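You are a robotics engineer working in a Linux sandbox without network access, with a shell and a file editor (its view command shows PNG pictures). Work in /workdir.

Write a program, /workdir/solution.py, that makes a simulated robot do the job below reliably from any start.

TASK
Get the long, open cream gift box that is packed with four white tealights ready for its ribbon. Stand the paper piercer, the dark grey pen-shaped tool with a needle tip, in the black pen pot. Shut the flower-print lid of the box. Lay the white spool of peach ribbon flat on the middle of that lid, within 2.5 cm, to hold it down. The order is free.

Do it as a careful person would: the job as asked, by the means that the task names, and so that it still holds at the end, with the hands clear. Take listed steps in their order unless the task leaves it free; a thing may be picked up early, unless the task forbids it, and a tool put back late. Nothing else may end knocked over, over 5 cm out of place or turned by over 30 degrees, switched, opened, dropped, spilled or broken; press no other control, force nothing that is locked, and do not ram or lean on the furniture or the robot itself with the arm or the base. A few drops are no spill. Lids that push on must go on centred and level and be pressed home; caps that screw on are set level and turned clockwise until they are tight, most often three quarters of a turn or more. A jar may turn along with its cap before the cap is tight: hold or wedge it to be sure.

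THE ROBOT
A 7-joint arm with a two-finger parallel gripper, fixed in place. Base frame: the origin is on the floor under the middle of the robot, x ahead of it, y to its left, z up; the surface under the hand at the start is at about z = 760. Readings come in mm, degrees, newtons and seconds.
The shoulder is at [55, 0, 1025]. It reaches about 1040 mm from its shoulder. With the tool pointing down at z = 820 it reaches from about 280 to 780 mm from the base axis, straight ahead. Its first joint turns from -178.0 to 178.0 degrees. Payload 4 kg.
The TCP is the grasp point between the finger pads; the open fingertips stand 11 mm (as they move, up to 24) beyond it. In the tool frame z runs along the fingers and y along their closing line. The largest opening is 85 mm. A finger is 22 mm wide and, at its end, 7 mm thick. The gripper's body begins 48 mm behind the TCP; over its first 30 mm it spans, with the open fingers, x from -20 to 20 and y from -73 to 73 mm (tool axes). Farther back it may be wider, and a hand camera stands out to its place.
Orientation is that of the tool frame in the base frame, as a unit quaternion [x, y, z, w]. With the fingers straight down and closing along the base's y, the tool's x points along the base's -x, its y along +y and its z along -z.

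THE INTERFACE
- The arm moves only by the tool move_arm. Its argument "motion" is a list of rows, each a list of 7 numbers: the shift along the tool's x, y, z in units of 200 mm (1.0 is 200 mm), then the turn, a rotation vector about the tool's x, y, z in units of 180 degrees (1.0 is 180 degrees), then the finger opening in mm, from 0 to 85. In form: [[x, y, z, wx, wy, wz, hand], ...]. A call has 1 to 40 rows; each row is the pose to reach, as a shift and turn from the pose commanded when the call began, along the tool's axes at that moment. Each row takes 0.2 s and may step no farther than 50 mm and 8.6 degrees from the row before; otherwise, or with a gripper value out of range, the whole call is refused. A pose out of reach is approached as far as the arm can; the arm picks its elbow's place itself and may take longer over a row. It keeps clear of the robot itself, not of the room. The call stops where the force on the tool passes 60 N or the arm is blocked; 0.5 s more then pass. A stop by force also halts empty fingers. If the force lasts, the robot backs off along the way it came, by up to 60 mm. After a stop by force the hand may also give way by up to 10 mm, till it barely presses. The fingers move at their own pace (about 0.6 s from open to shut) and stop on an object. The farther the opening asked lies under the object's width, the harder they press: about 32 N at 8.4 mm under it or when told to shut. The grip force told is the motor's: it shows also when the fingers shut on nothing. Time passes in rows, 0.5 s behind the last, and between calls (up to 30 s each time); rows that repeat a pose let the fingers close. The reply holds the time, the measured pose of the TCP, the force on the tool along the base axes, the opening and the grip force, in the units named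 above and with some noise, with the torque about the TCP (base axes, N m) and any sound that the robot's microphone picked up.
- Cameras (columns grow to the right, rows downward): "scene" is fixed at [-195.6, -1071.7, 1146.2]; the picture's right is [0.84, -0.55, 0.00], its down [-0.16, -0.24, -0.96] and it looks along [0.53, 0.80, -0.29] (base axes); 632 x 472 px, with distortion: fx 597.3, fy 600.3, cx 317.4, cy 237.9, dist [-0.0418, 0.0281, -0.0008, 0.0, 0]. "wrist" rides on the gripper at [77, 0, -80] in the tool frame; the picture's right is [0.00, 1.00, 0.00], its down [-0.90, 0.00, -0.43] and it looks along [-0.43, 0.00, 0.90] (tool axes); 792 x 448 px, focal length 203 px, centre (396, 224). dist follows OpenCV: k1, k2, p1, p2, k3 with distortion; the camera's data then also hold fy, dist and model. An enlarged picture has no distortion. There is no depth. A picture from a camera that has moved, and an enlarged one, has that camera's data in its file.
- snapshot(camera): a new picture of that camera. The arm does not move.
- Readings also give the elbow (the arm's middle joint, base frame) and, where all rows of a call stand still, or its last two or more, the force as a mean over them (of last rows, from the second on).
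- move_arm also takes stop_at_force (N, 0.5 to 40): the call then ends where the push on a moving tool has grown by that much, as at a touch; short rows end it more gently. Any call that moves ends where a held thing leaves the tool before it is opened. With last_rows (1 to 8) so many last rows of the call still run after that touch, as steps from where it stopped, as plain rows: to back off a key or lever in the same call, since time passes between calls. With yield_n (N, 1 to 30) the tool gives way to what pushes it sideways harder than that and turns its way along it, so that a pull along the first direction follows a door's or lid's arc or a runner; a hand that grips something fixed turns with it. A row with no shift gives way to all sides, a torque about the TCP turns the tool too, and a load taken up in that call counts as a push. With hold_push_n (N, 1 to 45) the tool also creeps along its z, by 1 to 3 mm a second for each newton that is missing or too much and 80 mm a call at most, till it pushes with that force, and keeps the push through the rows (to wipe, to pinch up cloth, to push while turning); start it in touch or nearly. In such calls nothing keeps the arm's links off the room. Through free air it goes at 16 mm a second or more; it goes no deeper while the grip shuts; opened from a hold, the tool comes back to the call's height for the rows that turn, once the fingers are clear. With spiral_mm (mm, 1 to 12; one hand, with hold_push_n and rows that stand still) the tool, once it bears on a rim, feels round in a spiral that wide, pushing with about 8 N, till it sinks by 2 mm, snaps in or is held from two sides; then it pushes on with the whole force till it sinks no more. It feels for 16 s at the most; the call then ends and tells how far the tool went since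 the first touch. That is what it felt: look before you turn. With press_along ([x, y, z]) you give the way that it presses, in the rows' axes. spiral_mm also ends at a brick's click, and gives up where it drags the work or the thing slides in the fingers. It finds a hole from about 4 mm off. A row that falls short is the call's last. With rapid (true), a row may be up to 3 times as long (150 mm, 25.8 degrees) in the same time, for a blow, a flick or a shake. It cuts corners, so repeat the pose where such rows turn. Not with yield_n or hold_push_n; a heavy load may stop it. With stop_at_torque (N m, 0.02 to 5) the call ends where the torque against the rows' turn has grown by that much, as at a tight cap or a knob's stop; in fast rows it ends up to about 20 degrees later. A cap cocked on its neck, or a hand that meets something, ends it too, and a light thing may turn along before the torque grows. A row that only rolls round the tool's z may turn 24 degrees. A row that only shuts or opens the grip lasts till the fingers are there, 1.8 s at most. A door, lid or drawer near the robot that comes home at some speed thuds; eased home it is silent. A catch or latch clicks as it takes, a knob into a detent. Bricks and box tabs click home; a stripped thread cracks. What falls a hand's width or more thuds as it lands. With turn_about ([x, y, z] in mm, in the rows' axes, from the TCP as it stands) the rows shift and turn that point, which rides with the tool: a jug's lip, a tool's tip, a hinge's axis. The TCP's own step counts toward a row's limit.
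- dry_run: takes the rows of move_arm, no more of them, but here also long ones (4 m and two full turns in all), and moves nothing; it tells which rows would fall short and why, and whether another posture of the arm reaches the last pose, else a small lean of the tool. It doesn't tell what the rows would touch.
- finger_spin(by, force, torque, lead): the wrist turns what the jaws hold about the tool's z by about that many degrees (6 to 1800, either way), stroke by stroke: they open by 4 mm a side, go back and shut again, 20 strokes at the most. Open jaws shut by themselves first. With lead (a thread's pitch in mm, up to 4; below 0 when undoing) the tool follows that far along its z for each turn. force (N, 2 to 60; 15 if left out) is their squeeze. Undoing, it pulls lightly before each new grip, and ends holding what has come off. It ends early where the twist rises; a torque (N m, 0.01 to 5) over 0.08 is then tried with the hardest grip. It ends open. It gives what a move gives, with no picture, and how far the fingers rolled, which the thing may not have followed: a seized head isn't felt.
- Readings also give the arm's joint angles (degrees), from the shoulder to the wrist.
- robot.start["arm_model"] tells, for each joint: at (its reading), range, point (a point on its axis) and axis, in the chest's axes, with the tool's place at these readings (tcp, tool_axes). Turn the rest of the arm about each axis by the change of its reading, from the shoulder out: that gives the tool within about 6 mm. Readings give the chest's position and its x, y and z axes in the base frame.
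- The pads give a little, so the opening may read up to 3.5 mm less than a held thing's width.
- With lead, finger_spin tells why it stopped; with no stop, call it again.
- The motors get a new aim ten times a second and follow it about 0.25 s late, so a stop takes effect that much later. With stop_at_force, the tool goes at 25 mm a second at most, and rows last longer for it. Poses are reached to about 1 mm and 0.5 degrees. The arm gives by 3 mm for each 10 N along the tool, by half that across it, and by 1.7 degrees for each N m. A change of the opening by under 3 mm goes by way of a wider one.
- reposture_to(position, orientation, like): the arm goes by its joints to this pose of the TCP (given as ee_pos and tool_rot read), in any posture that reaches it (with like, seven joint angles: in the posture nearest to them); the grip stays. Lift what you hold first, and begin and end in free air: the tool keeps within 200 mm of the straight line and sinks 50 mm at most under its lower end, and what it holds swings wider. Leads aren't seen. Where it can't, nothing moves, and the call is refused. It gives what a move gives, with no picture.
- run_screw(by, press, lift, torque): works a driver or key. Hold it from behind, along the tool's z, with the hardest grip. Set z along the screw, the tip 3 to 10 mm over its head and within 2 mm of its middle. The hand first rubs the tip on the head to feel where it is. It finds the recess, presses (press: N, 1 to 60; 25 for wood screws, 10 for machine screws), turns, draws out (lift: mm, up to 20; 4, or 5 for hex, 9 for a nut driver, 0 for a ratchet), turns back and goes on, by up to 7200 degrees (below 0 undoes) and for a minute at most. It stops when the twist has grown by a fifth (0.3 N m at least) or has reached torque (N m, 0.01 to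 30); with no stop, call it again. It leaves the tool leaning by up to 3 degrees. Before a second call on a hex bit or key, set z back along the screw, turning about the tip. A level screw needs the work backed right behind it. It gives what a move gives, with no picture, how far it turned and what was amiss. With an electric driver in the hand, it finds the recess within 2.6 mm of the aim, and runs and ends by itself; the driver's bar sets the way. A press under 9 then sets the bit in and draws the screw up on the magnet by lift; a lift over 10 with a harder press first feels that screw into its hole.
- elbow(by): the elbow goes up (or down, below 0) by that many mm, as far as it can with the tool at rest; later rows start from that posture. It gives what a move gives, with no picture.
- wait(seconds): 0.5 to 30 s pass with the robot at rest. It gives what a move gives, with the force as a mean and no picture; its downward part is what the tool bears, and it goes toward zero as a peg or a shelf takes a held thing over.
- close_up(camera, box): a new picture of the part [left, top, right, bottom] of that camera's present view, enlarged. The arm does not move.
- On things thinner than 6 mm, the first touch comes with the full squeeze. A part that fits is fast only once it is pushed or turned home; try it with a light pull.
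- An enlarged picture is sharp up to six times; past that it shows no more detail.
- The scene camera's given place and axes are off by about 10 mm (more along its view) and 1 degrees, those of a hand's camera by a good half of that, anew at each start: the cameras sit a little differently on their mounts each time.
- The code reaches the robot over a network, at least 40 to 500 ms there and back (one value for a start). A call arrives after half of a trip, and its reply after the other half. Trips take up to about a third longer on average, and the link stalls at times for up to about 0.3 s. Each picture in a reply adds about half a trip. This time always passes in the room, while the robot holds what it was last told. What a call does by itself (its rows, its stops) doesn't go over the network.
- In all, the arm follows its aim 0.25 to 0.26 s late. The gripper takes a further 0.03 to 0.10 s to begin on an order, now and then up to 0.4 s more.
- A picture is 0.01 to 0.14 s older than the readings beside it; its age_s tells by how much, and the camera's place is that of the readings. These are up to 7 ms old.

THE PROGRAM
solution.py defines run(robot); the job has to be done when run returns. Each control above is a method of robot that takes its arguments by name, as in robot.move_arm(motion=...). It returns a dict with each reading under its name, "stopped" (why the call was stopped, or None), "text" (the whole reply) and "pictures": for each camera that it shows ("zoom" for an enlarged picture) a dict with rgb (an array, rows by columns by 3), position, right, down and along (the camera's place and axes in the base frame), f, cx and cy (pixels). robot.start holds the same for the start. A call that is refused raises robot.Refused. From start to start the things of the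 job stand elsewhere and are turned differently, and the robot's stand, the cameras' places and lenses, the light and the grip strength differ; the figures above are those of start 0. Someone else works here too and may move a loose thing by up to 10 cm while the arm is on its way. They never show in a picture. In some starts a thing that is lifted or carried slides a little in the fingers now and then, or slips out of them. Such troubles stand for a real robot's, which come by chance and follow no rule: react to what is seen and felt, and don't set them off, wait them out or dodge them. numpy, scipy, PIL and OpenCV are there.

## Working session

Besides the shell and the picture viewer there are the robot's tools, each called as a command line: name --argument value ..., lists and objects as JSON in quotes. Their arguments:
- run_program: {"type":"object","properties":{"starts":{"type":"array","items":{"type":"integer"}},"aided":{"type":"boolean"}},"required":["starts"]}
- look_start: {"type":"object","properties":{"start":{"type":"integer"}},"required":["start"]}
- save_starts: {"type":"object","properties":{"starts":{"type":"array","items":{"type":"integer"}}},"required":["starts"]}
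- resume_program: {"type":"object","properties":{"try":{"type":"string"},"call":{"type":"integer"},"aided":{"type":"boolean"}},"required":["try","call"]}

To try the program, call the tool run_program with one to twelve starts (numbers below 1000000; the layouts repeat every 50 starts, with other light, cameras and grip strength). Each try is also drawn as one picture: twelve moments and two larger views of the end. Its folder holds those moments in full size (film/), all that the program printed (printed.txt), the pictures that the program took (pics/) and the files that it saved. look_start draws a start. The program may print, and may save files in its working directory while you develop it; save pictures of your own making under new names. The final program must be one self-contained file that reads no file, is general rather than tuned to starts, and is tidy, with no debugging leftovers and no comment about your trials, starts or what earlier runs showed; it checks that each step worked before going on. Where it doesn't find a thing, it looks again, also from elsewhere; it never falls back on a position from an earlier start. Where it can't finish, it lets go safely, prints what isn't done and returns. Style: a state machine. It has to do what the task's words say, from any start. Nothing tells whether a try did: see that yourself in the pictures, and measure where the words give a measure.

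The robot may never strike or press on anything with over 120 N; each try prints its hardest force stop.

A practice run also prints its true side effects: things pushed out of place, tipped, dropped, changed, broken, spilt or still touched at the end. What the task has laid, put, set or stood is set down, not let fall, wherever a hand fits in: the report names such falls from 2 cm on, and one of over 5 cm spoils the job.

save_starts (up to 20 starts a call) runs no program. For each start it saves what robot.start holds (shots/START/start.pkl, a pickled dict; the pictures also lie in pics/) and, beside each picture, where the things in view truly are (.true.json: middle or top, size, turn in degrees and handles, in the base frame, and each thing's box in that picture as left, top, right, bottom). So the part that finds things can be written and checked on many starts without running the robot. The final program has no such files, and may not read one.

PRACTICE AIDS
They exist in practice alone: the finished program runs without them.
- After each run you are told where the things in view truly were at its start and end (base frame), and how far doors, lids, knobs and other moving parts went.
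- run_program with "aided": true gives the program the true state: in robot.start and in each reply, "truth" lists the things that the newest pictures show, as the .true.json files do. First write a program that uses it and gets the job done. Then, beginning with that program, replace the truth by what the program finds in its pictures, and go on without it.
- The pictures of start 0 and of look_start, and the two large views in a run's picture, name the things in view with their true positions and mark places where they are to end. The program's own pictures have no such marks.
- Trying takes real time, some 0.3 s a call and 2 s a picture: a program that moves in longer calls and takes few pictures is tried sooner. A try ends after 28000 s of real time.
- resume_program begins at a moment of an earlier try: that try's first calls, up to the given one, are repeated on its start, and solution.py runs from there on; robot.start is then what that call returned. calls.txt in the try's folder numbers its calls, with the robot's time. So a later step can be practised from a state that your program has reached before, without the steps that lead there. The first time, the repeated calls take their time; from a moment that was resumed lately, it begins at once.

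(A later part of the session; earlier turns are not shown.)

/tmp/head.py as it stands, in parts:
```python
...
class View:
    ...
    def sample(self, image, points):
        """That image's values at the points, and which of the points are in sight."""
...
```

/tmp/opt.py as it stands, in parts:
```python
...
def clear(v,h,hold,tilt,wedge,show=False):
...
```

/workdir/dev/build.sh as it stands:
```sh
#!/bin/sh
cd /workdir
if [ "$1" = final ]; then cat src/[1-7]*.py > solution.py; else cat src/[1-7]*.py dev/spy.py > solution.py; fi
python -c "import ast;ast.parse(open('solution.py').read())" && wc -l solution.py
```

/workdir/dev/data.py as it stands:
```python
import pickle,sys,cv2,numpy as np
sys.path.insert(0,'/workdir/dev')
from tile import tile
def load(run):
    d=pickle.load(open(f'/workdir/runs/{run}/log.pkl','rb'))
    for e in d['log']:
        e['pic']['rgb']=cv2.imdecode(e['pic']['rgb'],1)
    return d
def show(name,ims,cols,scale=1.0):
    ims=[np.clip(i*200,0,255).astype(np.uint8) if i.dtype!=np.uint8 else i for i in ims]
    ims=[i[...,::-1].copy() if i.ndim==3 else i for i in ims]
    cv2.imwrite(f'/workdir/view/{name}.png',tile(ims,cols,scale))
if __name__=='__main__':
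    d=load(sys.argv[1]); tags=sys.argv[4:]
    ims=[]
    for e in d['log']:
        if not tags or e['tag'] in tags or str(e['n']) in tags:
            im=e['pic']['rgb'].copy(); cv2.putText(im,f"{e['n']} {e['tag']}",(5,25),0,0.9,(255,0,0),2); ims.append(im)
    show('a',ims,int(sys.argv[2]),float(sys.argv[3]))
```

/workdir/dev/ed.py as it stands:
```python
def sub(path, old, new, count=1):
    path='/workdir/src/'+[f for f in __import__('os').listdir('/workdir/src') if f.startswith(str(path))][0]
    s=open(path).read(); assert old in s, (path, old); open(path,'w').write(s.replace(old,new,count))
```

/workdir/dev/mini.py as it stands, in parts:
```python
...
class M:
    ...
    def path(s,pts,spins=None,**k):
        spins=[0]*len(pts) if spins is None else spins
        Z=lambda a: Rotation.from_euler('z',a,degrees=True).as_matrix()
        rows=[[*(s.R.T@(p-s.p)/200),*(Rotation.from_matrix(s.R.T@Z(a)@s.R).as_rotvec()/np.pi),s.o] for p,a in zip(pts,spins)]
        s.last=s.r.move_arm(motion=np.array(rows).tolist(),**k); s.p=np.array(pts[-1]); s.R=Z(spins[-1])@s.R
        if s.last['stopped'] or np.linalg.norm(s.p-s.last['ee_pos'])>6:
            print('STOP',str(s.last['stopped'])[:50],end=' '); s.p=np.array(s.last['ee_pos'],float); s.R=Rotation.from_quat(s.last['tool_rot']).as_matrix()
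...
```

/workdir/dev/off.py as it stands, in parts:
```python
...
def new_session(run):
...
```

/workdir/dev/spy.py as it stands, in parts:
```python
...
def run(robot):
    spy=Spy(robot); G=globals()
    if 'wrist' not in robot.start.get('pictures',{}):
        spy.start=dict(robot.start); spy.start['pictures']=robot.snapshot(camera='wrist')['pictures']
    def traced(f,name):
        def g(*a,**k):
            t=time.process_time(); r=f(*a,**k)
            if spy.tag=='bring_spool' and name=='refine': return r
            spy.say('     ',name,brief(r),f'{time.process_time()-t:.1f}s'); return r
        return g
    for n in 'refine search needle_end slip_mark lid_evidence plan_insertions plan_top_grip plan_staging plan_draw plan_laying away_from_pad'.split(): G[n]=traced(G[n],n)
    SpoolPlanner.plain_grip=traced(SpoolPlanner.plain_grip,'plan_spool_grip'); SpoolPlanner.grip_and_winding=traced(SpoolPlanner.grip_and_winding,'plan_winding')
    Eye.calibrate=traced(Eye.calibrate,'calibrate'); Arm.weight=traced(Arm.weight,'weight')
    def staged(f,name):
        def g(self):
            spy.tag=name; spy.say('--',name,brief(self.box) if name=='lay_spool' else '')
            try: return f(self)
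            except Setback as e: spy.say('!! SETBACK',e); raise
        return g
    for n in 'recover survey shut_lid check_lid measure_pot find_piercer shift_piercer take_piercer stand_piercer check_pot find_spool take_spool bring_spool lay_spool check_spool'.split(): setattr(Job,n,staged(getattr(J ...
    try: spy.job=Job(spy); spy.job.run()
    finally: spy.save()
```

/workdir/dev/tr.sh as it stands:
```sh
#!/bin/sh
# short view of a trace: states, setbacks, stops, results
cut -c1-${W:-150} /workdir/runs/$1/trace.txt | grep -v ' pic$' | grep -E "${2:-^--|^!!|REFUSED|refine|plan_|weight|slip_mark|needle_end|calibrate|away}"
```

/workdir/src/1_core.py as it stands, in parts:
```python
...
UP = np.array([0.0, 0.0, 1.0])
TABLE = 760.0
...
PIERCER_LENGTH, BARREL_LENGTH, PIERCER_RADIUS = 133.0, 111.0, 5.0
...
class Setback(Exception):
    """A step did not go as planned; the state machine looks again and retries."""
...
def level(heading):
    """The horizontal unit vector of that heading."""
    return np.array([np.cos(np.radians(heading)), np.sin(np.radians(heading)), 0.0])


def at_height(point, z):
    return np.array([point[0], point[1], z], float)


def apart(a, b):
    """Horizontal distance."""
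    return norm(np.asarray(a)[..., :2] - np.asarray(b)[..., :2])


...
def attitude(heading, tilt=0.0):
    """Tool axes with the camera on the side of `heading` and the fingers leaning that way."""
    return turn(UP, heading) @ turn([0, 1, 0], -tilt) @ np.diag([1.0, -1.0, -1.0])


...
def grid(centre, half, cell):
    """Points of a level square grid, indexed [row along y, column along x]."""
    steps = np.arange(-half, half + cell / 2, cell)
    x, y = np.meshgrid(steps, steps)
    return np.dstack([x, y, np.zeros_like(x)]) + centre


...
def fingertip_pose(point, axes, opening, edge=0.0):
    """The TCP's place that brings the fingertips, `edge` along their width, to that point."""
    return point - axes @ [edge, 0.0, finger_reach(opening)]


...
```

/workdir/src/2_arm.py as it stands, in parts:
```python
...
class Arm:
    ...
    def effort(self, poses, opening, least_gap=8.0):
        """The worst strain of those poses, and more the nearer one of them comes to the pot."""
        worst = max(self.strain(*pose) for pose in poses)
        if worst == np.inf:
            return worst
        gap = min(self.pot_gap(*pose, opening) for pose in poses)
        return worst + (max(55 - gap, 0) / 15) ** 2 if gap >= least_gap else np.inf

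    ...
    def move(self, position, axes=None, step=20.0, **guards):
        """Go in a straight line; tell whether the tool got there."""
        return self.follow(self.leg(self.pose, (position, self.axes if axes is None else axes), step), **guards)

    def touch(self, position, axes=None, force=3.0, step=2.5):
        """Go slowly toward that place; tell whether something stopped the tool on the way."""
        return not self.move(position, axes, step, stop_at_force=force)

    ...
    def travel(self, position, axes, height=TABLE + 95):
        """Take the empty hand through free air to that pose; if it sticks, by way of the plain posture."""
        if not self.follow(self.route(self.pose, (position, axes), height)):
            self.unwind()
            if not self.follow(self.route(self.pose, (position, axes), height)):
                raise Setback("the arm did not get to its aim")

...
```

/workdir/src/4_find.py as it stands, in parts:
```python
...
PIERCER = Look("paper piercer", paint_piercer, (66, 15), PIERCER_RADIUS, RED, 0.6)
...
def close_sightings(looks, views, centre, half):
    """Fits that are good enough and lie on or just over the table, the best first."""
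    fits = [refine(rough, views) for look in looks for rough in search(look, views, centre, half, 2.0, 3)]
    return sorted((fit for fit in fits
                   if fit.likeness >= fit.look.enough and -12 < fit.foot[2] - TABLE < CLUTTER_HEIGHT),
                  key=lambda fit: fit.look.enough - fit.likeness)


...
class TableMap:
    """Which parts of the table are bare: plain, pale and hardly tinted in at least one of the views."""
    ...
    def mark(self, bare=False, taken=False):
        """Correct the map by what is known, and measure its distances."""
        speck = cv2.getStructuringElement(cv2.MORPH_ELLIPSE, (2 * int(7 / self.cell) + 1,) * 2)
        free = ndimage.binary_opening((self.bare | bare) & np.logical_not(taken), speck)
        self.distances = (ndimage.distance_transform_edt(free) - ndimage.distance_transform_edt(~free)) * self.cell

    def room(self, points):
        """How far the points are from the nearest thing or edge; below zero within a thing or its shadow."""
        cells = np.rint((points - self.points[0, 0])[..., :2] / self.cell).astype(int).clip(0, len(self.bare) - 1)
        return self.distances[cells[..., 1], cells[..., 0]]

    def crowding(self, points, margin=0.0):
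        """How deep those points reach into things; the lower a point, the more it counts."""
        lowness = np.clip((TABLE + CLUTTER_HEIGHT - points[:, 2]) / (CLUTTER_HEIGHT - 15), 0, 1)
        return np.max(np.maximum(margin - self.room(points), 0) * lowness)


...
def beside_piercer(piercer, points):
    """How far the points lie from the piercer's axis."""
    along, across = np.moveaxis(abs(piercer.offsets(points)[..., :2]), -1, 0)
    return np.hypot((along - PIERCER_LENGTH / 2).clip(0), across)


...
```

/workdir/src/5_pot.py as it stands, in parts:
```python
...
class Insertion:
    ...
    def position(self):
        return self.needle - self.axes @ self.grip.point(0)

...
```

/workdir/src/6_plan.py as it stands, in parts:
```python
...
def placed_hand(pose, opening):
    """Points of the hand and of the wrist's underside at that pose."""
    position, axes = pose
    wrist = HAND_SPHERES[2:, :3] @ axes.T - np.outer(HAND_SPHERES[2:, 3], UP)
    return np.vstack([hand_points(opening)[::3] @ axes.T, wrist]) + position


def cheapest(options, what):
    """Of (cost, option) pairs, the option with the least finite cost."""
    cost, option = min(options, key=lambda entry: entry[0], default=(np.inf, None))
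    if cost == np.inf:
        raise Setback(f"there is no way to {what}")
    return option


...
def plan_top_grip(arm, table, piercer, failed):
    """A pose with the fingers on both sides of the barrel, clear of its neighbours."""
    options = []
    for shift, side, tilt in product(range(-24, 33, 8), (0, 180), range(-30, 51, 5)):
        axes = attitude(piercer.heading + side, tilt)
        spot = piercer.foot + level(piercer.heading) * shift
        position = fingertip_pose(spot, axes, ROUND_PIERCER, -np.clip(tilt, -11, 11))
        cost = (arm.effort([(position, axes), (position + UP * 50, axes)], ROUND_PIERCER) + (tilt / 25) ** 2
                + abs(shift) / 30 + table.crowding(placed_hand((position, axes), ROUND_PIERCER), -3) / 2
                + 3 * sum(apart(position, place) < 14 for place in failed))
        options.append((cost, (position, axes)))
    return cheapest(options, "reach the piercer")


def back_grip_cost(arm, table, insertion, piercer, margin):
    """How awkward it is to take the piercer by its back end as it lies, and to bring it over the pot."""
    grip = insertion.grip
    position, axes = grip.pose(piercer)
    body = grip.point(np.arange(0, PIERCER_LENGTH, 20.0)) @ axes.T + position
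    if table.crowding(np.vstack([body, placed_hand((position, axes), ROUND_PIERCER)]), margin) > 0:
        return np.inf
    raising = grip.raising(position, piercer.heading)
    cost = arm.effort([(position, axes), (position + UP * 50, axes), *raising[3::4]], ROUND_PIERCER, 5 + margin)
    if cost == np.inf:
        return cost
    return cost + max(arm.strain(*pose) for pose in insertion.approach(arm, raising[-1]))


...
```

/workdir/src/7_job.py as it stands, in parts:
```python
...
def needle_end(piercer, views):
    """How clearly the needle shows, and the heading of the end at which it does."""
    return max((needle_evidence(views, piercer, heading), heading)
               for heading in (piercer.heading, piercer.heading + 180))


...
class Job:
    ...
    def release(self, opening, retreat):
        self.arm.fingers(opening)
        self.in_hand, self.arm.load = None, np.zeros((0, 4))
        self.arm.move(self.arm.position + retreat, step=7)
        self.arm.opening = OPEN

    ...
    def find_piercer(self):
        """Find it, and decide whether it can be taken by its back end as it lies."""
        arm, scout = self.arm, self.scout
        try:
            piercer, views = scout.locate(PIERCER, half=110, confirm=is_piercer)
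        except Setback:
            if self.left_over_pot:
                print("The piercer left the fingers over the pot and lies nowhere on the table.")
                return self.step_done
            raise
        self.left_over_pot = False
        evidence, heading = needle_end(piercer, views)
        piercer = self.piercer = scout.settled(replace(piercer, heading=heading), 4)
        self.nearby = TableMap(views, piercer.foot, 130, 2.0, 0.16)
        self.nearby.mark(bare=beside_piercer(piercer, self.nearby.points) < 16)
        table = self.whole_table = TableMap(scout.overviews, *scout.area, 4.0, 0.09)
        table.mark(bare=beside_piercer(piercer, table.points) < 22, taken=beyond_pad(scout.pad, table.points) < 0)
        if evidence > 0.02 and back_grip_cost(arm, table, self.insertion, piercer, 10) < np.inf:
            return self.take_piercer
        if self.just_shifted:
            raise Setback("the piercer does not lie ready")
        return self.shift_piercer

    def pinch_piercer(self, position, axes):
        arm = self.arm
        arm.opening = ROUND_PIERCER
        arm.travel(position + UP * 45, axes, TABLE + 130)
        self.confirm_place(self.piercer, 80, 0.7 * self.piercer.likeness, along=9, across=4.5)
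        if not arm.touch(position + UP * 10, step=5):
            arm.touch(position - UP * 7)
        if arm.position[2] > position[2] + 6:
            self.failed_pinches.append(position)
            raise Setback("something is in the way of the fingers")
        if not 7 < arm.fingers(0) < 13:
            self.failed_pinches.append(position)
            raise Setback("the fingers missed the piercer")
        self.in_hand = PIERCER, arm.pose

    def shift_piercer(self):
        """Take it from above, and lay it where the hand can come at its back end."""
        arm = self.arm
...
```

run_program --starts '[25,28,1,22]'

```text
start 25: the program ran to its end; ended at 347 s after 158 calls; force stops 0; side effects: none; picture: runs/041_start25/film.png
truly, at the start (base frame, mm): paper piercer middle [401.0, -706.0, 770.0], turned -109.0 degrees; pen pot top [188.0, -580.0, 764.0], turned -48.0 degrees; flowered gift box lid middle [396.0, -618.0, 806.0], turned to 110.0 degrees (shut 0.0, open 135.0); peach ribbon spool middle [502.0, -658.0, 771.0], turned -135.0 degrees; pen middle [198.0, -553.0, 835.0], turned -112.0 degrees; pencil middle [219.0, -573.0, 849.0], turned -167.0 degrees; marker pen middle [179.0, -566.0, 831.0], turned 59.0 degrees; pencil middle [157.0, -587.0, 849.0], turned 14.0 degrees; pen middle [206.0, -601.0, 835.0], turned 134.0 degrees; pen middle [181.0, -607.0, 835.0], turned 72.0 degrees; pen pot middle [188.0, -580.0, 809.0], turned -48.0 degrees; tealight middle [406.0, -556.0, 773.0], turned -135.0 degrees; tealight middle [385.0, -587.0, 773.0], turned -68.0 degrees; flowered gift box middle [374.0, -603.0, 774.0], turned -124.0 degrees; tealight middle [364.0, -619.0, 773.0], turned -1.0 degrees; tealight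 middle [342.0, -650.0, 773.0], turned 66.0 degrees
truly, at the end (base frame, mm): paper piercer middle [212.0, -588.0, 829.0], turned -35.0 degrees; pen pot top [188.0, -580.0, 764.0], turned -48.0 degrees; flowered gift box lid middle [372.0, -602.0, 784.0], turned to -0.0 degrees (shut 0.0, open 135.0); peach ribbon spool middle [373.0, -604.0, 791.0], turned -174.0 degrees; pencil middle [219.0, -573.0, 849.0], turned -167.0 degrees; pen middle [198.0, -553.0, 835.0], turned -112.0 degrees; marker pen middle [179.0, -566.0, 831.0], turned 59.0 degrees; pencil middle [157.0, -587.0, 849.0], turned 14.0 degrees; pen middle [206.0, -601.0, 835.0], turned 134.0 degrees; pen middle [181.0, -607.0, 835.0], turned 72.0 degrees; pen pot middle [188.0, -580.0, 809.0], turned -48.0 degrees; ribbon middle [372.0, -602.0, 791.0], its own corners [[384.0, -571.0, 796.0], [384.0, -571.0, 787.0], [341.0, -586.0, 787.0], [341.0, -586.0, 796.0]], 14% lying open; flowered gift box middle [374.0, -603.0, 774.0], turned -124.0 degrees; chipboard tag middle [576.0, -364.0, 761.0], turned -127.0 degrees
truly, parts that move: flowered gift box lid turns from 0 (shut) to 135 (open) degrees: 110 at the start, -0 to 110 on the way, -0 at the end; green gift box lid turns from 0 (shut) to 135 (open) degrees: -0 at the start, -0 to -0 on the way, -0 at the end
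While standing the piercer in the pot: what was held slipped out.
The box is ready for its ribbon.

start 28: the program ran to its end; ended at 314 s after 149 calls; force stops 0; side effects: none; picture: runs/041_start28/film.png
truly, at the start (base frame, mm): paper piercer middle [682.0, -266.0, 770.0], turned -64.0 degrees; pen pot top [369.0, -456.0, 764.0], turned -178.0 degrees; flowered gift box lid middle [617.0, -207.0, 806.0], turned to 110.0 degrees (shut 0.0, open 135.0); peach ribbon spool middle [781.0, -196.0, 771.0], turned -175.0 degrees; tealight middle [595.0, -231.0, 773.0], turned 44.0 degrees; tealight middle [587.0, -193.0, 773.0], turned -23.0 degrees; flowered gift box middle [591.0, -212.0, 774.0], turned -79.0 degrees; pencil middle [383.0, -428.0, 849.0], turned -116.0 degrees; tealight middle [602.0, -268.0, 773.0], turned 111.0 degrees; tealight middle [580.0, -156.0, 773.0], turned -90.0 degrees; pen middle [353.0, -432.0, 835.0], turned -58.0 degrees; marker pen middle [386.0, -458.0, 831.0], turned -71.0 degrees; pen middle [383.0, -480.0, 835.0], turned 118.0 degrees; pen middle [341.0, -456.0, 835.0], turned 4.0 degrees; grid pad middle [670.0, -298.0, 762.0], turned -90.0 degrees; pencil middle [354.0, -484.0, 849.0], turned 63.0 degrees
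truly, at the end (base frame, mm): paper piercer middle [349.0, -468.0, 828.0], turned -146.0 degrees; pen pot top [369.0, -456.0, 764.0], turned -178.0 degrees; flowered gift box lid middle [589.0, -213.0, 784.0], turned to -0.0 degrees (shut 0.0, open 135.0); peach ribbon spool middle [593.0, -209.0, 791.0], turned 126.0 degrees; ribbon middle [594.0, -207.0, 791.0], its own corners [[626.0, -203.0, 796.0], [626.0, -203.0, 787.0], [592.0, -172.0, 787.0], [592.0, -172.0, 796.0]], 14% lying open; flowered gift box middle [591.0, -212.0, 774.0], turned -79.0 degrees; pencil middle [383.0, -428.0, 849.0], turned -115.0 degrees; pen middle [353.0, -432.0, 835.0], turned -58.0 degrees; marker pen middle [386.0, -458.0, 831.0], turned -71.0 degrees; pen middle [341.0, -457.0, 834.0], turned 10.0 degrees; pen middle [383.0, -480.0, 835.0], turned 118.0 degrees; grid pad middle [670.0, -298.0, 762.0], turned -90.0 degrees; pencil middle [354.0, -484.0, 849.0], turned 63.0 degrees; pen pot middle [369.0, -456.0, 809.0], turned -178.0 degrees; bone folder middle [629.0, -407.0, 768.0], turned -148.0 degrees; bead pot lid middle [760.0, -43.0, 784.0], turned -90.0 degrees
truly, parts that move: flowered gift box lid turns from 0 (shut) to 135 (open) degrees: 110 at the start, -0 to 110 on the way, -0 at the end; green gift box lid turns from 0 (shut) to 135 (open) degrees: -0 at the start, -0 to -0 on the way, -0 at the end
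The box is ready for its ribbon.

start 1: the program ran to its end; ended at 287 s after 135 calls; force stops 0; side effects: none; picture: runs/041_start1/film.png
truly, at the start (base frame, mm): paper piercer middle [365.0, -670.0, 770.0], turned -109.0 degrees; pen pot top [91.0, -441.0, 764.0], turned 13.0 degrees; flowered gift box lid middle [361.0, -583.0, 806.0], turned to 110.0 degrees (shut 0.0, open 135.0); peach ribbon spool middle [496.0, -478.0, 766.0], turned 38.0 degrees; chipboard tag middle [541.0, -329.0, 761.0], turned -127.0 degrees; score board middle [710.0, -209.0, 767.0], turned -135.0 degrees; chipboard tag middle [601.0, -375.0, 761.0], turned -141.0 degrees
truly, at the end (base frame, mm): paper piercer middle [114.0, -447.0, 829.0], turned -29.0 degrees; pen pot top [91.0, -441.0, 764.0], turned 13.0 degrees; flowered gift box lid middle [337.0, -567.0, 784.0], turned to -0.0 degrees (shut 0.0, open 135.0); peach ribbon spool middle [340.0, -567.0, 791.0], turned 178.0 degrees; pencil middle [101.0, -410.0, 849.0], turned -107.0 degrees; pen middle [119.0, -434.0, 835.0], turned -157.0 degrees; pen middle [112.0, -461.0, 835.0], turned 132.0 degrees; pencil middle [82.0, -471.0, 849.0], turned 75.0 degrees; pen middle [73.0, -419.0, 835.0], turned -52.0 degrees; marker pen middle [75.0, -442.0, 831.0], turned 119.0 degrees; pen pot middle [91.0, -441.0, 809.0], turned 13.0 degrees; ribbon middle [339.0, -564.0, 791.0], its own corners [[355.0, -536.0, 796.0], [355.0, -536.0, 787.0], [310.0, -544.0, 787.0], [310.0, -544.0, 796.0]], 14% lying open; flowered gift box middle [339.0, -568.0, 774.0], turned -124.0 degrees; grid pad middle [334.0, -684.0, 762.0], turned -135.0 degrees; bone folder middle [228.0, -732.0, 768.0], turned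 167.0 degrees; chipboard tag middle [541.0, -329.0, 761.0], turned -127.0 degrees
truly, parts that move: flowered gift box lid turns from 0 (shut) to 135 (open) degrees: 110 at the start, -0 to 110 on the way, -0 at the end; green gift box lid turns from 0 (shut) to 135 (open) degrees: -0 at the start, -0 to -0 on the way, -0 at the end
The box is ready for its ribbon.

start 22: the program ran to its end; ended at 270 s after 135 calls; force stops 0; side effects: none; picture: runs/041_start22/film.png
truly, at the start (base frame, mm): paper piercer middle [732.0, -266.0, 770.0], turned -64.0 degrees; pen pot top [493.0, -578.0, 764.0], turned -69.0 degrees; flowered gift box lid middle [667.0, -207.0, 806.0], turned to 110.0 degrees (shut 0.0, open 135.0); peach ribbon spool middle [828.0, -175.0, 771.0], turned -96.0 degrees; tealight middle [630.0, -156.0, 773.0], turned -90.0 degrees; tealight middle [637.0, -193.0, 773.0], turned -23.0 degrees; flowered gift box middle [641.0, -212.0, 774.0], turned -79.0 degrees; tealight middle [645.0, -231.0, 773.0], turned 44.0 degrees; tealight middle [652.0, -268.0, 773.0], turned 111.0 degrees; chipboard tag middle [615.0, 100.0, 761.0], turned -82.0 degrees; chipboard tag middle [690.0, 110.0, 761.0], turned -96.0 degrees; bead pot lid middle [810.0, -43.0, 784.0], turned -90.0 degrees; grid pad middle [720.0, -298.0, 762.0], turned -90.0 degrees; bead pot middle [813.0, -43.0, 773.0], turned -90.0 degrees; ribbon middle [826.0, -175.0, 771.0], its own corners [[798.0, -158.0, 776.0], [798.0, -158.0, 767.0], [804.0, -203.0, 767.0], [803.0, -203.0, 776.0]], 14% lying open; chipboard tag middle [765.0, 90.0, 761.0], turned -78.0 degrees
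truly, at the end (base frame, mm): paper piercer middle [491.0, -601.0, 829.0], turned -72.0 degrees; pen pot top [493.0, -578.0, 764.0], turned -69.0 degrees; flowered gift box lid middle [639.0, -213.0, 784.0], turned to -0.0 degrees (shut 0.0, open 135.0); peach ribbon spool middle [643.0, -213.0, 791.0], turned -125.0 degrees; ribbon middle [641.0, -212.0, 791.0], its own corners [[625.0, -183.0, 796.0], [625.0, -183.0, 787.0], [608.0, -225.0, 787.0], [608.0, -225.0, 796.0]], 13% lying open; flowered gift box middle [641.0, -212.0, 774.0], turned -79.0 degrees; grid pad middle [720.0, -298.0, 762.0], turned -90.0 degrees; bone folder middle [679.0, -407.0, 768.0], turned -148.0 degrees; chipboard tag middle [615.0, 100.0, 761.0], turned -82.0 degrees; pen middle [511.0, -557.0, 835.0], turned -133.0 degrees; pencil middle [461.0, -574.0, 849.0], turned -6.0 degrees
truly, parts that move: flowered gift box lid turns from 0 (shut) to 135 (open) degrees: 110 at the start, -0 to 110 on the way, -0 at the end; green gift box lid turns from 0 (shut) to 135 (open) degrees: -0 at the start, -0 to -0 on the way, -0 at the end
The box is ready for its ribbon.
```

```bash
cd /workdir; W=130 sh dev/tr.sh 041_start25 '^--|^!!|REFUSED|plan_|slip_mark|needle_end'
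```

```text
-- survey 
-- shut_lid 
-- check_lid 
-- measure_pot 
      plan_insertions [<tilt 60 needle [199.0, -579.0, 805.0] lean 3 head 160 room 6.8> <tilt 60 needle [196.0, -573.0, 805.0] lea
-- find_piercer 
      needle_end [0.033 319.720] 0.0s
      needle_end [0.026 50.205] 0.0s
      needle_end [0.000 163.633] 0.0s
      needle_end [0.043 71.734] 0.0s
      needle_end [0.043 71.734] 0.0s
-- shift_piercer 
      plan_top_grip [[395.1, -717.7, 791.4] ..] 0.0s
      plan_staging <paper piercer/piercer [362.9, -402.4, 760.0] h210.0 L0.00> 0.4s
-- find_piercer 
      needle_end [0.099 210.395] 0.0s
      needle_end [0.099 210.395] 0.0s
-- take_piercer 
      slip_mark 54 0.0s
!! SETBACK what was held slipped out
-- recover 
-- measure_pot 
-- find_piercer 
      needle_end [0.091 210.980] 0.0s
      needle_end [0.091 210.980] 0.0s
-- take_piercer 
      slip_mark 52 0.0s
      slip_mark 51 0.0s
      slip_mark 52 0.0s
-- stand_piercer 
-- check_pot 
-- find_spool 
-- take_spool 
      plan_spool_grip SpoolGrip(heading=290, tilt=20) 0.1s
-- bring_spool 
-- lay_spool <gift box/shut_box [373.5, -603.7, 765.0] h55.4 L0.72>
      plan_laying SpoolGrip(heading=250, tilt=20) 0.0s
-- check_spool 
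```

View /workdir/runs/041_start25/film.png

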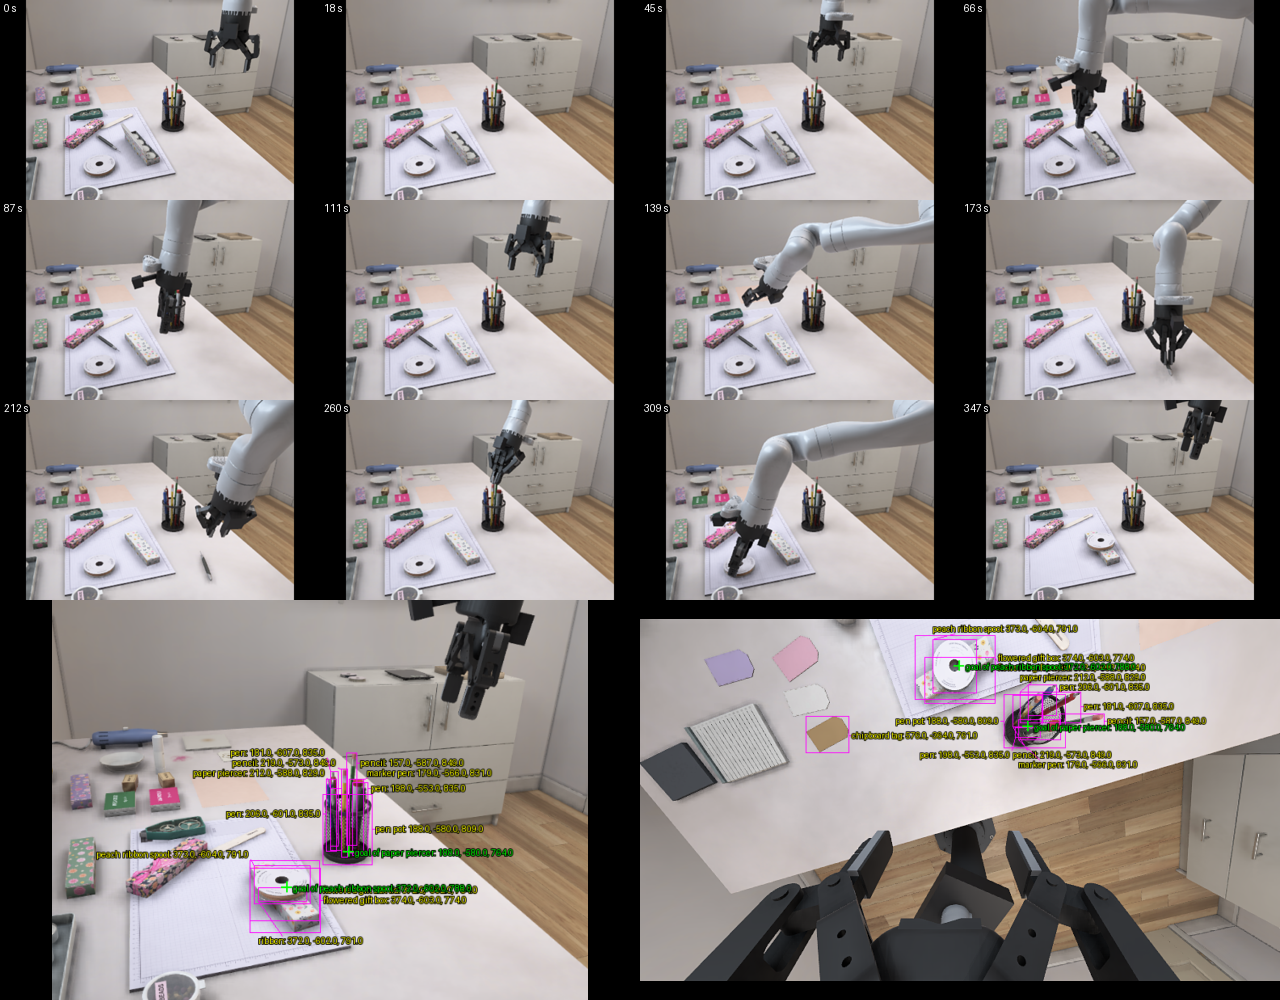

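```bash
cd /workdir; for r in 25 28 1 22; do echo == $r; W=150 sh dev/tr.sh 041_start$r '^--|^!!|REFUSED|piercer/|needle_end' | grep -v '^-- \(survey\|shut_lid\|check_lid\|find_spool\|take_spool\|bring\|lay_\|check_spool\)' | cut -c1-120; done
```

```text
== 25
-- measure_pot 
-- find_piercer 
      search [<paper piercer/piercer [594.9, -859.9, 763.0] h120.0 L0.79> <paper piercer/piercer [274.9, -914.9, 763.0] 
      search [<paper piercer/piercer [300.9, -928.9, 763.0] h165.0 L0.80> <paper piercer/piercer [242.9, -854.9, 763.0] 
      refine <paper piercer/piercer [298.6, -920.3, 773.2] h163.6 L0.62> 0.2s
      refine <paper piercer/piercer [238.7, -854.9, 758.7] h50.2 L0.68> 0.2s
      refine <paper piercer/piercer [201.2, -983.2, 750.1] h139.7 L0.68> 0.2s
      needle_end [0.033 319.720] 0.0s
      needle_end [0.026 50.205] 0.0s
      needle_end [0.000 163.633] 0.0s
      search [<paper piercer/piercer [393.9, -716.4, 763.0] h65.0 L0.88> <paper piercer/piercer [447.9, -784.4, 763.0] h
      refine <paper piercer/piercer [395.8, -715.7, 762.2] h71.7 L0.84> 0.2s
      refine <paper piercer/piercer [449.4, -783.2, 761.2] h172.1 L0.68> 0.2s
      refine <paper piercer/piercer [347.3, -787.6, 763.7] h11.9 L0.68> 0.2s
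      needle_end [0.043 71.734] 0.0s
      needle_end [0.043 71.734] 0.0s
-- shift_piercer 
      plan_staging <paper piercer/piercer [362.9, -402.4, 760.0] h210.0 L0.00> 0.4s
      refine <paper piercer/piercer [396.3, -714.2, 765.0] h72.3 L0.94> 0.0s
-- find_piercer 
      search [<paper piercer/piercer [358.9, -402.4, 760.0] h25.0 L0.77> <paper piercer/piercer [256.9, -508.4, 760.0] h
      refine <paper piercer/piercer [363.8, -401.2, 757.5] h30.4 L0.88> 0.2s
      refine <paper piercer/piercer [271.6, -489.2, 763.7] h-56.1 L0.00> 0.2s
      refine <paper piercer/piercer [271.6, -489.2, 763.7] h-56.1 L0.00> 0.2s
      needle_end [0.099 210.395] 0.0s
      needle_end [0.099 210.395] 0.0s
-- take_piercer 
      refine <paper piercer/piercer [362.5, -402.0, 760.0] h210.2 L0.93> 0.1s
!! SETBACK what was held slipped out
-- recover 
-- measure_pot 
-- find_piercer 
      search [<paper piercer/piercer [356.8, -402.2, 763.0] h30.0 L0.72> <paper piercer/piercer [298.8, -484.2, 763.0] h
      refine <paper piercer/piercer [359.5, -402.2, 758.2] h31.0 L0.88> 0.2s
      refine <paper piercer/piercer [357.2, -401.3, 757.9] h-144.3 L0.72> 0.3s
      refine <paper piercer/piercer [357.2, -401.3, 757.9] h-144.3 L0.72> 0.3s
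      needle_end [0.091 210.980] 0.0s
      needle_end [0.091 210.980] 0.0s
-- take_piercer 
      refine <paper piercer/piercer [359.2, -401.9, 760.0] h211.0 L0.92> 0.0s
-- stand_piercer 
-- check_pot 
      search [<paper piercer/piercer [337.5, -623.4, 760.0] h70.0 L0.38> <paper piercer/piercer [243.5, -641.4, 760.0] h
      refine <paper piercer/piercer [323.3, -614.9, 785.5] h55.7 L0.00> 0.2s
      refine <paper piercer/piercer [244.1, -640.4, 758.9] h45.3 L0.29> 0.2s
      refine <paper piercer/piercer [220.2, -572.6, 762.3] h104.9 L0.23> 0.2s
== 28
-- measure_pot 
-- find_piercer 
      search [<paper piercer/piercer [749.6, -499.9, 763.0] h15.0 L0.71> <paper piercer/piercer [247.1, -284.9, 763.0] h
      search [<paper piercer/piercer [723.6, -503.9, 763.0] h5.0 L0.47> <paper piercer/piercer [643.6, -605.9, 763.0] h0
      refine <paper piercer/piercer [714.4, -505.0, 771.5] h4.3 L0.54> 0.2s
      refine <paper piercer/piercer [582.7, -606.0, 784.8] h30.6 L0.00> 0.1s
      refine <paper piercer/piercer [582.7, -606.0, 784.8] h30.6 L0.00> 0.1s
      search [<paper piercer/piercer [239.1, -236.9, 763.0] h80.0 L0.27> <paper piercer/piercer [141.1, -390.9, 763.0] h
      refine <paper piercer/piercer [242.6, -195.6, 732.5] h90.3 L0.43> 0.2s
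      refine <paper piercer/piercer [151.3, -369.5, 773.9] h-41.0 L0.00> 0.2s
      refine <paper piercer/piercer [151.3, -369.5, 773.9] h-41.0 L0.00> 0.2s
      search [<paper piercer/piercer [688.6, -275.9, 763.0] h115.0 L0.76> <paper piercer/piercer [752.6, -307.9, 763.0] 
      refine <paper piercer/piercer [689.0, -276.4, 759.6] h116.1 L0.89> 0.2s
      refine <paper piercer/piercer [772.9, -287.2, 760.0] h38.7 L0.69> 0.2s
      refine <paper piercer/piercer [742.5, -204.4, 762.8] h100.0 L0.67> 0.2s
      needle_end [0.187 116.114] 0.0s
      needle_end [0.187 116.114] 0.0s
-- shift_piercer 
      plan_staging <paper piercer/piercer [446.6, -66.4, 760.0] h255.0 L0.00> 0.4s
      refine <paper piercer/piercer [687.9, -276.0, 765.0] h116.6 L0.94> 0.0s
-- find_piercer 
      search [<paper piercer/piercer [444.6, -62.4, 760.0] h80.0 L0.81> <paper piercer/piercer [340.6, -172.4, 760.0] h0
      refine <paper piercer/piercer [446.7, -64.8, 754.2] h73.7 L0.87> 0.2s
      refine <paper piercer/piercer [264.2, -203.8, 657.6] h-6.3 L0.00> 0.2s
      refine <paper piercer/piercer [264.2, -203.8, 657.6] h-6.3 L0.00> 0.2s
      needle_end [0.140 253.679] 0.0s
      needle_end [0.140 253.679] 0.0s
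-- take_piercer 
      refine <paper piercer/piercer [446.0, -68.3, 760.0] h253.9 L0.93> 0.0s
-- stand_piercer 
-- check_pot 
      search [<paper piercer/piercer [399.1, -467.8, 760.0] h60.0 L0.35> <paper piercer/piercer [335.1, -445.8, 760.0] h
      refine <paper piercer/piercer [394.5, -476.9, 743.4] h50.8 L0.13> 0.2s
      refine <paper piercer/piercer [336.9, -447.6, 774.0] h69.3 L0.28> 0.2s
      refine <paper piercer/piercer [240.8, -304.1, 746.5] h88.5 L0.00> 0.2s
== 1
-- measure_pot 
-- find_piercer 
      search [<paper piercer/piercer [357.3, -687.3, 763.0] h70.0 L0.84> <paper piercer/piercer [262.3, -892.3, 763.0] h
      search [<paper piercer/piercer [357.3, -687.3, 763.0] h80.0 L0.79> <paper piercer/piercer [333.3, -753.3, 763.0] h
      refine <paper piercer/piercer [360.8, -680.5, 762.8] h71.6 L0.89> 0.2s
      refine <paper piercer/piercer [314.1, -752.4, 761.7] h10.7 L0.65> 0.2s
      refine <paper piercer/piercer [412.9, -747.8, 760.2] h172.9 L0.69> 0.2s
      needle_end [0.144 71.566] 0.0s
      needle_end [0.144 71.566] 0.0s
-- shift_piercer 
      plan_staging <paper piercer/piercer [306.8, -374.3, 760.0] h210.0 L0.00> 0.3s
      refine <paper piercer/piercer [361.2, -679.5, 765.0] h71.9 L0.94> 0.0s
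-- find_piercer 
      search [<paper piercer/piercer [308.8, -368.3, 760.0] h35.0 L0.83> <paper piercer/piercer [200.8, -480.3, 760.0] h
      refine <paper piercer/piercer [306.8, -372.3, 758.8] h29.8 L0.89> 0.2s
      refine <paper piercer/piercer [183.2, -489.8, 765.2] h28.3 L0.00> 0.2s
      refine <paper piercer/piercer [183.2, -489.8, 765.2] h28.3 L0.00> 0.2s
      needle_end [0.205 209.825] 0.0s
      needle_end [0.205 209.825] 0.0s
-- take_piercer 
      refine <paper piercer/piercer [305.5, -373.1, 760.0] h209.9 L0.94> 0.1s
-- stand_piercer 
-- check_pot 
      search [<paper piercer/piercer [56.8, -447.7, 760.0] h95.0 L0.36> <paper piercer/piercer [114.8, -303.7, 760.0] h5
      refine <paper piercer/piercer [58.8, -436.7, 759.9] h91.3 L0.12> 0.2s
      refine <paper piercer/piercer [110.4, -305.4, 758.1] h46.7 L0.30> 0.3s
      refine <paper piercer/piercer [77.6, -336.5, 750.6] h36.3 L0.28> 0.3s
== 22
-- measure_pot 
-- find_piercer 
      search [<paper piercer/piercer [739.7, -282.4, 763.0] h115.0 L0.77> <paper piercer/piercer [819.7, -494.9, 763.0] 
      search [<paper piercer/piercer [733.7, -274.4, 763.0] h110.0 L0.80> <paper piercer/piercer [805.7, -306.4, 763.0] 
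      refine <paper piercer/piercer [736.7, -275.3, 764.6] h116.6 L0.89> 0.2s
      refine <paper piercer/piercer [821.2, -286.0, 762.4] h38.1 L0.68> 0.2s
      refine <paper piercer/piercer [790.8, -195.2, 768.6] h122.2 L0.68> 0.3s
      needle_end [0.152 116.617] 0.0s
      needle_end [0.152 116.617] 0.0s
-- shift_piercer 
      plan_staging <paper piercer/piercer [446.7, -346.4, 760.0] h60.0 L0.00> 0.4s
      refine <paper piercer/piercer [735.9, -273.5, 765.0] h117.0 L0.93> 0.0s
-- find_piercer 
      search [<paper piercer/piercer [446.7, -342.4, 760.0] h60.0 L0.84> <paper piercer/piercer [340.7, -452.4, 760.0] h
      refine <paper piercer/piercer [446.5, -345.0, 760.3] h60.0 L0.90> 0.2s
      refine <paper piercer/piercer [393.4, -523.1, 774.6] h-19.2 L0.00> 0.2s
      refine <paper piercer/piercer [393.4, -523.1, 774.6] h-19.2 L0.00> 0.2s
      needle_end [0.187 59.970] 0.0s
      needle_end [0.187 59.970] 0.0s
-- take_piercer 
      refine <paper piercer/piercer [443.7, -348.7, 760.0] h59.3 L0.91> 0.1s
-- stand_piercer 
-- check_pot 
      search [<paper piercer/piercer [482.7, -544.2, 760.0] h10.0 L0.26> <paper piercer/piercer [520.7, -624.2, 760.0] h
      refine <paper piercer/piercer [472.5, -547.4, 755.4] h22.9 L0.36> 0.2s
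      refine <paper piercer/piercer [509.3, -611.8, 846.8] h28.2 L0.38> 0.3s
      refine <paper piercer/piercer [290.9, -758.3, 773.2] h8.5 L0.00> 0.1s
```

```bash
cd /workdir; sed -n 85,112p runs/040_start25/calls.txt | cut -c1-120; grep -n -A14 'SETBACK what' runs/040_start25/trace.txt | cut -c1-150 | head -50
```

```text
85 198.6 s move_arm
86 198.8 s close_up
87 202.1 s move_arm
88 202.3 s close_up
89 207.8 s move_arm
90 209.3 s move_arm
91 211.7 s move_arm
92 216.8 s move_arm
93 220.1 s reposture_to
94 223.4 s move_arm
95 223.6 s close_up
96 226.9 s move_arm
97 227.1 s close_up
98 229.7 s move_arm
99 229.9 s close_up
100 232.6 s move_arm
101 232.8 s close_up
102 237.1 s move_arm
103 237.5 s close_up
104 239.8 s move_arm
105 240.0 s close_up
106 242.3 s move_arm
107 242.5 s close_up
108 248.1 s move_arm
109 248.3 s close_up
110 252.4 s move_arm
111 252.7 s close_up
112 255.1 s move_arm
158:!! SETBACK what was held slipped out
159--- recover 
160-90 move 3 t 209.3 [221.4, -551.3, 1075.6] F [-0.6, 0.1, 0.0] w 24.1 [-52, 41, 69, 65, -57, 97, -88] 
161-91 move 8 t 211.7 [221.7, -550.6, 1126.2] F [-0.3, -0.2, 0.2] w 24.1 [-55, 39, 68, 56, -57, 103, -94] 
162-92 move 22 t 216.8 [187.3, -431.7, 1070.0] F [-0.3, 0.1, 0.5] w 84.9 [-35, 15, 50, 91, -14, 70, 14] 
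163-93 repo 0 t 220.1 [185.8, -432.5, 1070.0] F [0.5, 0.1, -0.5] w 84.9 [-75, 12, 0, 89, 0, 69, 0] 
164--- measure_pot 
165--- find_piercer 
166-94 move 13 t 223.4 [256.5, -475.3, 875.0] F [0.0, -0.6, -0.7] w 84.9 [-48, 38, 18, 88, 4, 55, -94] 
167-95 pic
168-96 move 12 t 226.9 [265.1, -482.9, 879.8] F [-0.1, 1.1, -0.5] w 84.9 [-68, 34, -3, 93, 7, 46, -30] 
169-97 pic
170-98 move 8 t 229.7 [201.2, -495.9, 928.7] F [-0.9, 1.3, 0.6] w 84.9 [-76, 33, -3, 84, 3, 61, -26] 
171-99 pic
172-      search [<paper piercer/piercer [289.4, -593.9, 763.0] h55.0 L0.51> <paper piercer/piercer [189.4, -617.9, 763.0] h35.0 L0.23> <paper piercer
```

```bash
cd /workdir; cat > /tmp/n1.py <<'E'
import sys; sys.path.insert(0,'/workdir/dev')
from off import *
d,arm,eye,views=new_session('040_start25')
vs=views('find_piercer')
ns=[v.e['n'] for v in vs]; print(ns)
for i in range(len(vs)-2):
    if ns[i]>93 and ns[i+1]==ns[i]+2 and ns[i+2]==ns[i]+4:
        c=np.array([335,-595,763.])
        if min(v.sample(v.grey,c[None,None])[1].all() for v in vs[i:i+3]):
            f=close_sightings([PIERCER],vs[i:i+3],c,40)
            if f:
                print(ns[i],f[0].foot,f[0].heading,f[0].likeness,needle_end(f[0],vs[i:i+3]))
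                p=f[0]; t=TableMap(vs[i:i+3],p.foot,130,2.0,0.16); t.mark(bare=beside_piercer(p,t.points)<7)
                ims=[v.sample(v.colour,grid(at_height(p.foot,768),130,0.5))[0][::-1] for v in vs[i:i+3]]
                ims.append(np.dstack([cv2.resize(np.float32((t.distances[::-1]+20)/40),ims[0].shape[:2],interpolation=0)]*3))
                show('a',ims,2,0.8); break
E
OMP_NUM_THREADS=1 timeout 300 python /tmp/n1.py
```

```text
[61, 63, 65, 76, 78, 80, 95, 97, 99, 101, 103, 105, 107, 109, 111, 113, 117, 119, 121, 123, 125, 127, 129, 131, 133, 135, 137, 139, 141, 143, 149, 151, 153, 155, 157, 159, 161, 163, 165, 167, 171, 173, 175, 177, 179, 181, 184, 186, 188, 190, 192, 194, 196, 198, 200, 206, 208, 210, 212, 214, 216, 218, 220, 222, 224, 228, 230, 232, 234, 236, 238, 240, 242, 244, 246, 248, 250, 252, 254, 256, 262, 264, 266, 268, 270, 272, 274, 276, 278, 280, 284, 286, 288, 290, 292, 294, 296, 298, 300, 302, 304, 306, 308, 310, 312, 318, 320, 322, 324, 326, 328, 330, 332, 334, 336, 340, 342, 344, 346, 348, 350, 352, 354, 356, 358, 360, 362, 364, 366, 368, 374, 376, 378, 380, 382, 384, 386, 388, 390, 392, 396, 398, 400, 402, 404, 406, 409, 411, 413, 415, 417, 419, 421, 423, 425, 431, 433, 435, 437, 439, 441, 443, 445, 447, 449, 453, 455, 457, 459, 461, 463, 466, 468, 470, 472, 474, 476, 478, 480, 482, 488, 490, 492, 494, 496, 498, 500, 502, 504, 506, 510, 512, 514, 516, 518, 520, 522, 524, 526, 528, 530, 532, 534, 536, 538, 547, 549, 551, 553, 555, 557, 559, 561, 563, 565, 569, 571, 573, 575, 577, 579, 582, 584, 586, 588, 590, 592, 594, 596, 598, 604, 606, 608, 610, 612, 614, 616, 618, 620, 622, 626, 628, 630, 632, 634, 636, 638, 640, 642, 644, 646, 648, 650, 652, 654, 660, 662, 664, 666, 668, 670, 672, 674, 676, 678, 682, 684, 686, 688, 690, 692, 694, 696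, 698, 700, 705, 707, 709, 711, 713, 719, 721, 723, 725, 727, 729, 731, 733, 735, 737, 741, 743, 745, 747, 749, 751, 753, 755, 757, 759, 761, 763, 765, 767, 769, 775, 777, 779, 781, 783, 785, 787, 789, 791, 793, 797, 799, 801, 803, 805, 807, 809, 811, 813, 815, 817, 819, 821, 823, 825, 831, 833, 835, 837, 839, 841, 843, 845, 847, 849, 853, 855, 857, 859, 861, 863, 865, 867, 869, 871, 873, 875, 877, 879, 881, 887, 889, 891, 893, 895, 897, 899, 901, 903, 905, 909, 911, 913, 915, 917, 919, 922, 924, 926, 928, 930, 932, 934, 936, 938]
97 [ 363.4  -542.51  765.42] 62.2222935211603 0.64949834 (np.float32(0.13463525), np.float64(242.2222935211603))
```

View /workdir/view/a.png

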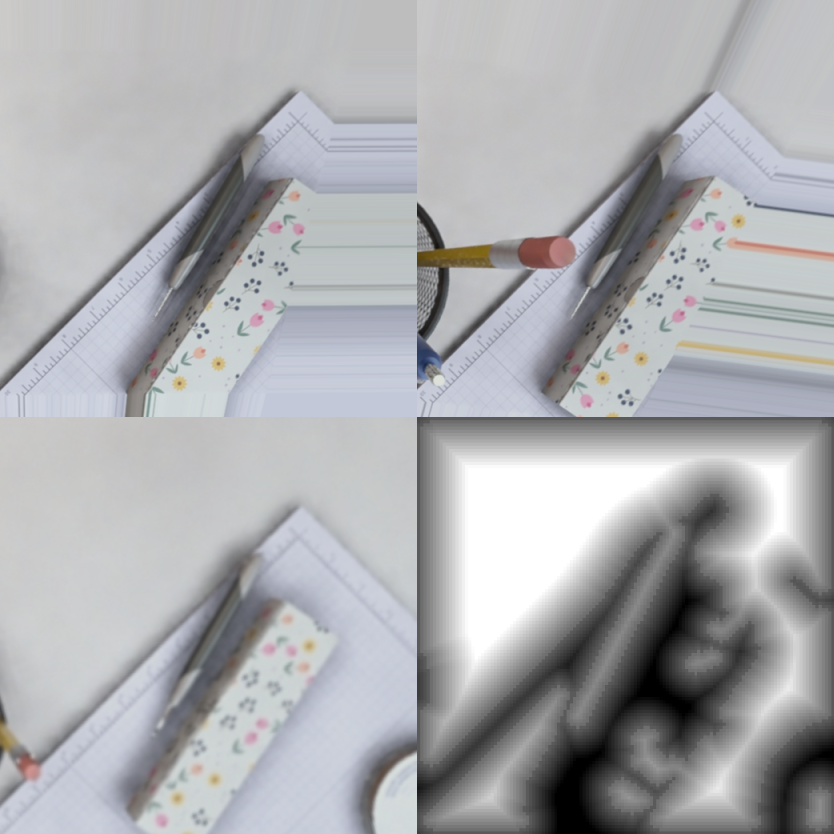

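```bash
cd /workdir; cat > /tmp/e1.py <<'E'
import sys; sys.path.insert(0,'/workdir/dev')
from ed import sub
sub(6,'''def back_grip_cost(''','''def plan_nudge(arm, table, piercer, failed):
    """Poses for the shut fingertips: over, then beyond one end of the piercer, then along it."""
    options = []
    for (way, end), aside, side, tilt in product(((0, BARREL_LENGTH / 2), (180, PIERCER_LENGTH - BARREL_LENGTH / 2)),
                                                 (-7, 0, 7), range(0, 360, 90), range(0, 41, 10)):
        ahead, axes = level(piercer.heading + way), attitude(piercer.heading + side, tilt)
        start = piercer.foot - ahead * (end + 22) + level(piercer.heading + 90) * aside
        poses = [(fingertip_pose(start + shift, axes, 0, -min(tilt, 11)), axes) for shift in (UP * 50, 0, ahead * 80)]
        cost = (arm.effort(poses, 0) + (tilt / 20) ** 2 + sum(table.crowding(placed_hand(pose, 0)) for pose in poses)
                + table.crowding(piercer.foot + np.outer([80, 100, 120], ahead))
                + 10 * sum(apart(poses[0][0], place) < 5 for place in failed))
        options.append((cost, poses))
    return cheapest(options, "push the piercer into the open")


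def back_grip_cost(''')
sub(6,"product(range(-24, 33, 8), (0, 180), range(-30, 51, 5))","product(range(-32, 33, 8), (0, 180), range(-30, 51, 5))")
sub(7,'''            raise Setback("the piercer does not lie ready")
        return self.shift_piercer
''','''            raise Setback("the piercer does not lie ready")
        hemmed_in = sum(apart(place, piercer.foot) < 70 for place in self.failed_pinches) >= 2
        return self.nudge_piercer if hemmed_in else self.shift_piercer

    def nudge_piercer(self):
        """Push it along its length, out from beside whatever leaves the fingers no room."""
        arm = self.arm
        hover, (start, _), (end, _) = plan_nudge(arm, self.nearby, self.piercer, self.failed_pinches)
        arm.opening = 0
        arm.travel(*hover, TABLE + 130)
        if (arm.touch(start + UP * 10, step=5) or arm.touch(start - UP * 7)) and arm.position[2] > start[2] + 6:
            self.failed_pinches.append(start)
            raise Setback("something is in the way of the fingers")
        arm.move(arm.position + UP * 2)
        arm.touch(at_height(end, arm.position[2]), step=4)
        self.scout.places[PIERCER.name] = self.piercer.foot + (arm.position - start) * [0.8, 0.8, 0]
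        self.failed_pinches.clear()
        self.release(0, UP * 50)
        return self.find_piercer
''')
s=open('/workdir/dev/spy.py').read()
s=s.replace("find_piercer shift_piercer","find_piercer nudge_piercer shift_piercer").replace("plan_top_grip plan_staging","plan_top_grip plan_nudge plan_staging")
open('/workdir/dev/spy.py','w').write(s)
E
python /tmp/e1.py; sh dev/build.sh
```

```text
1798 solution.py
```

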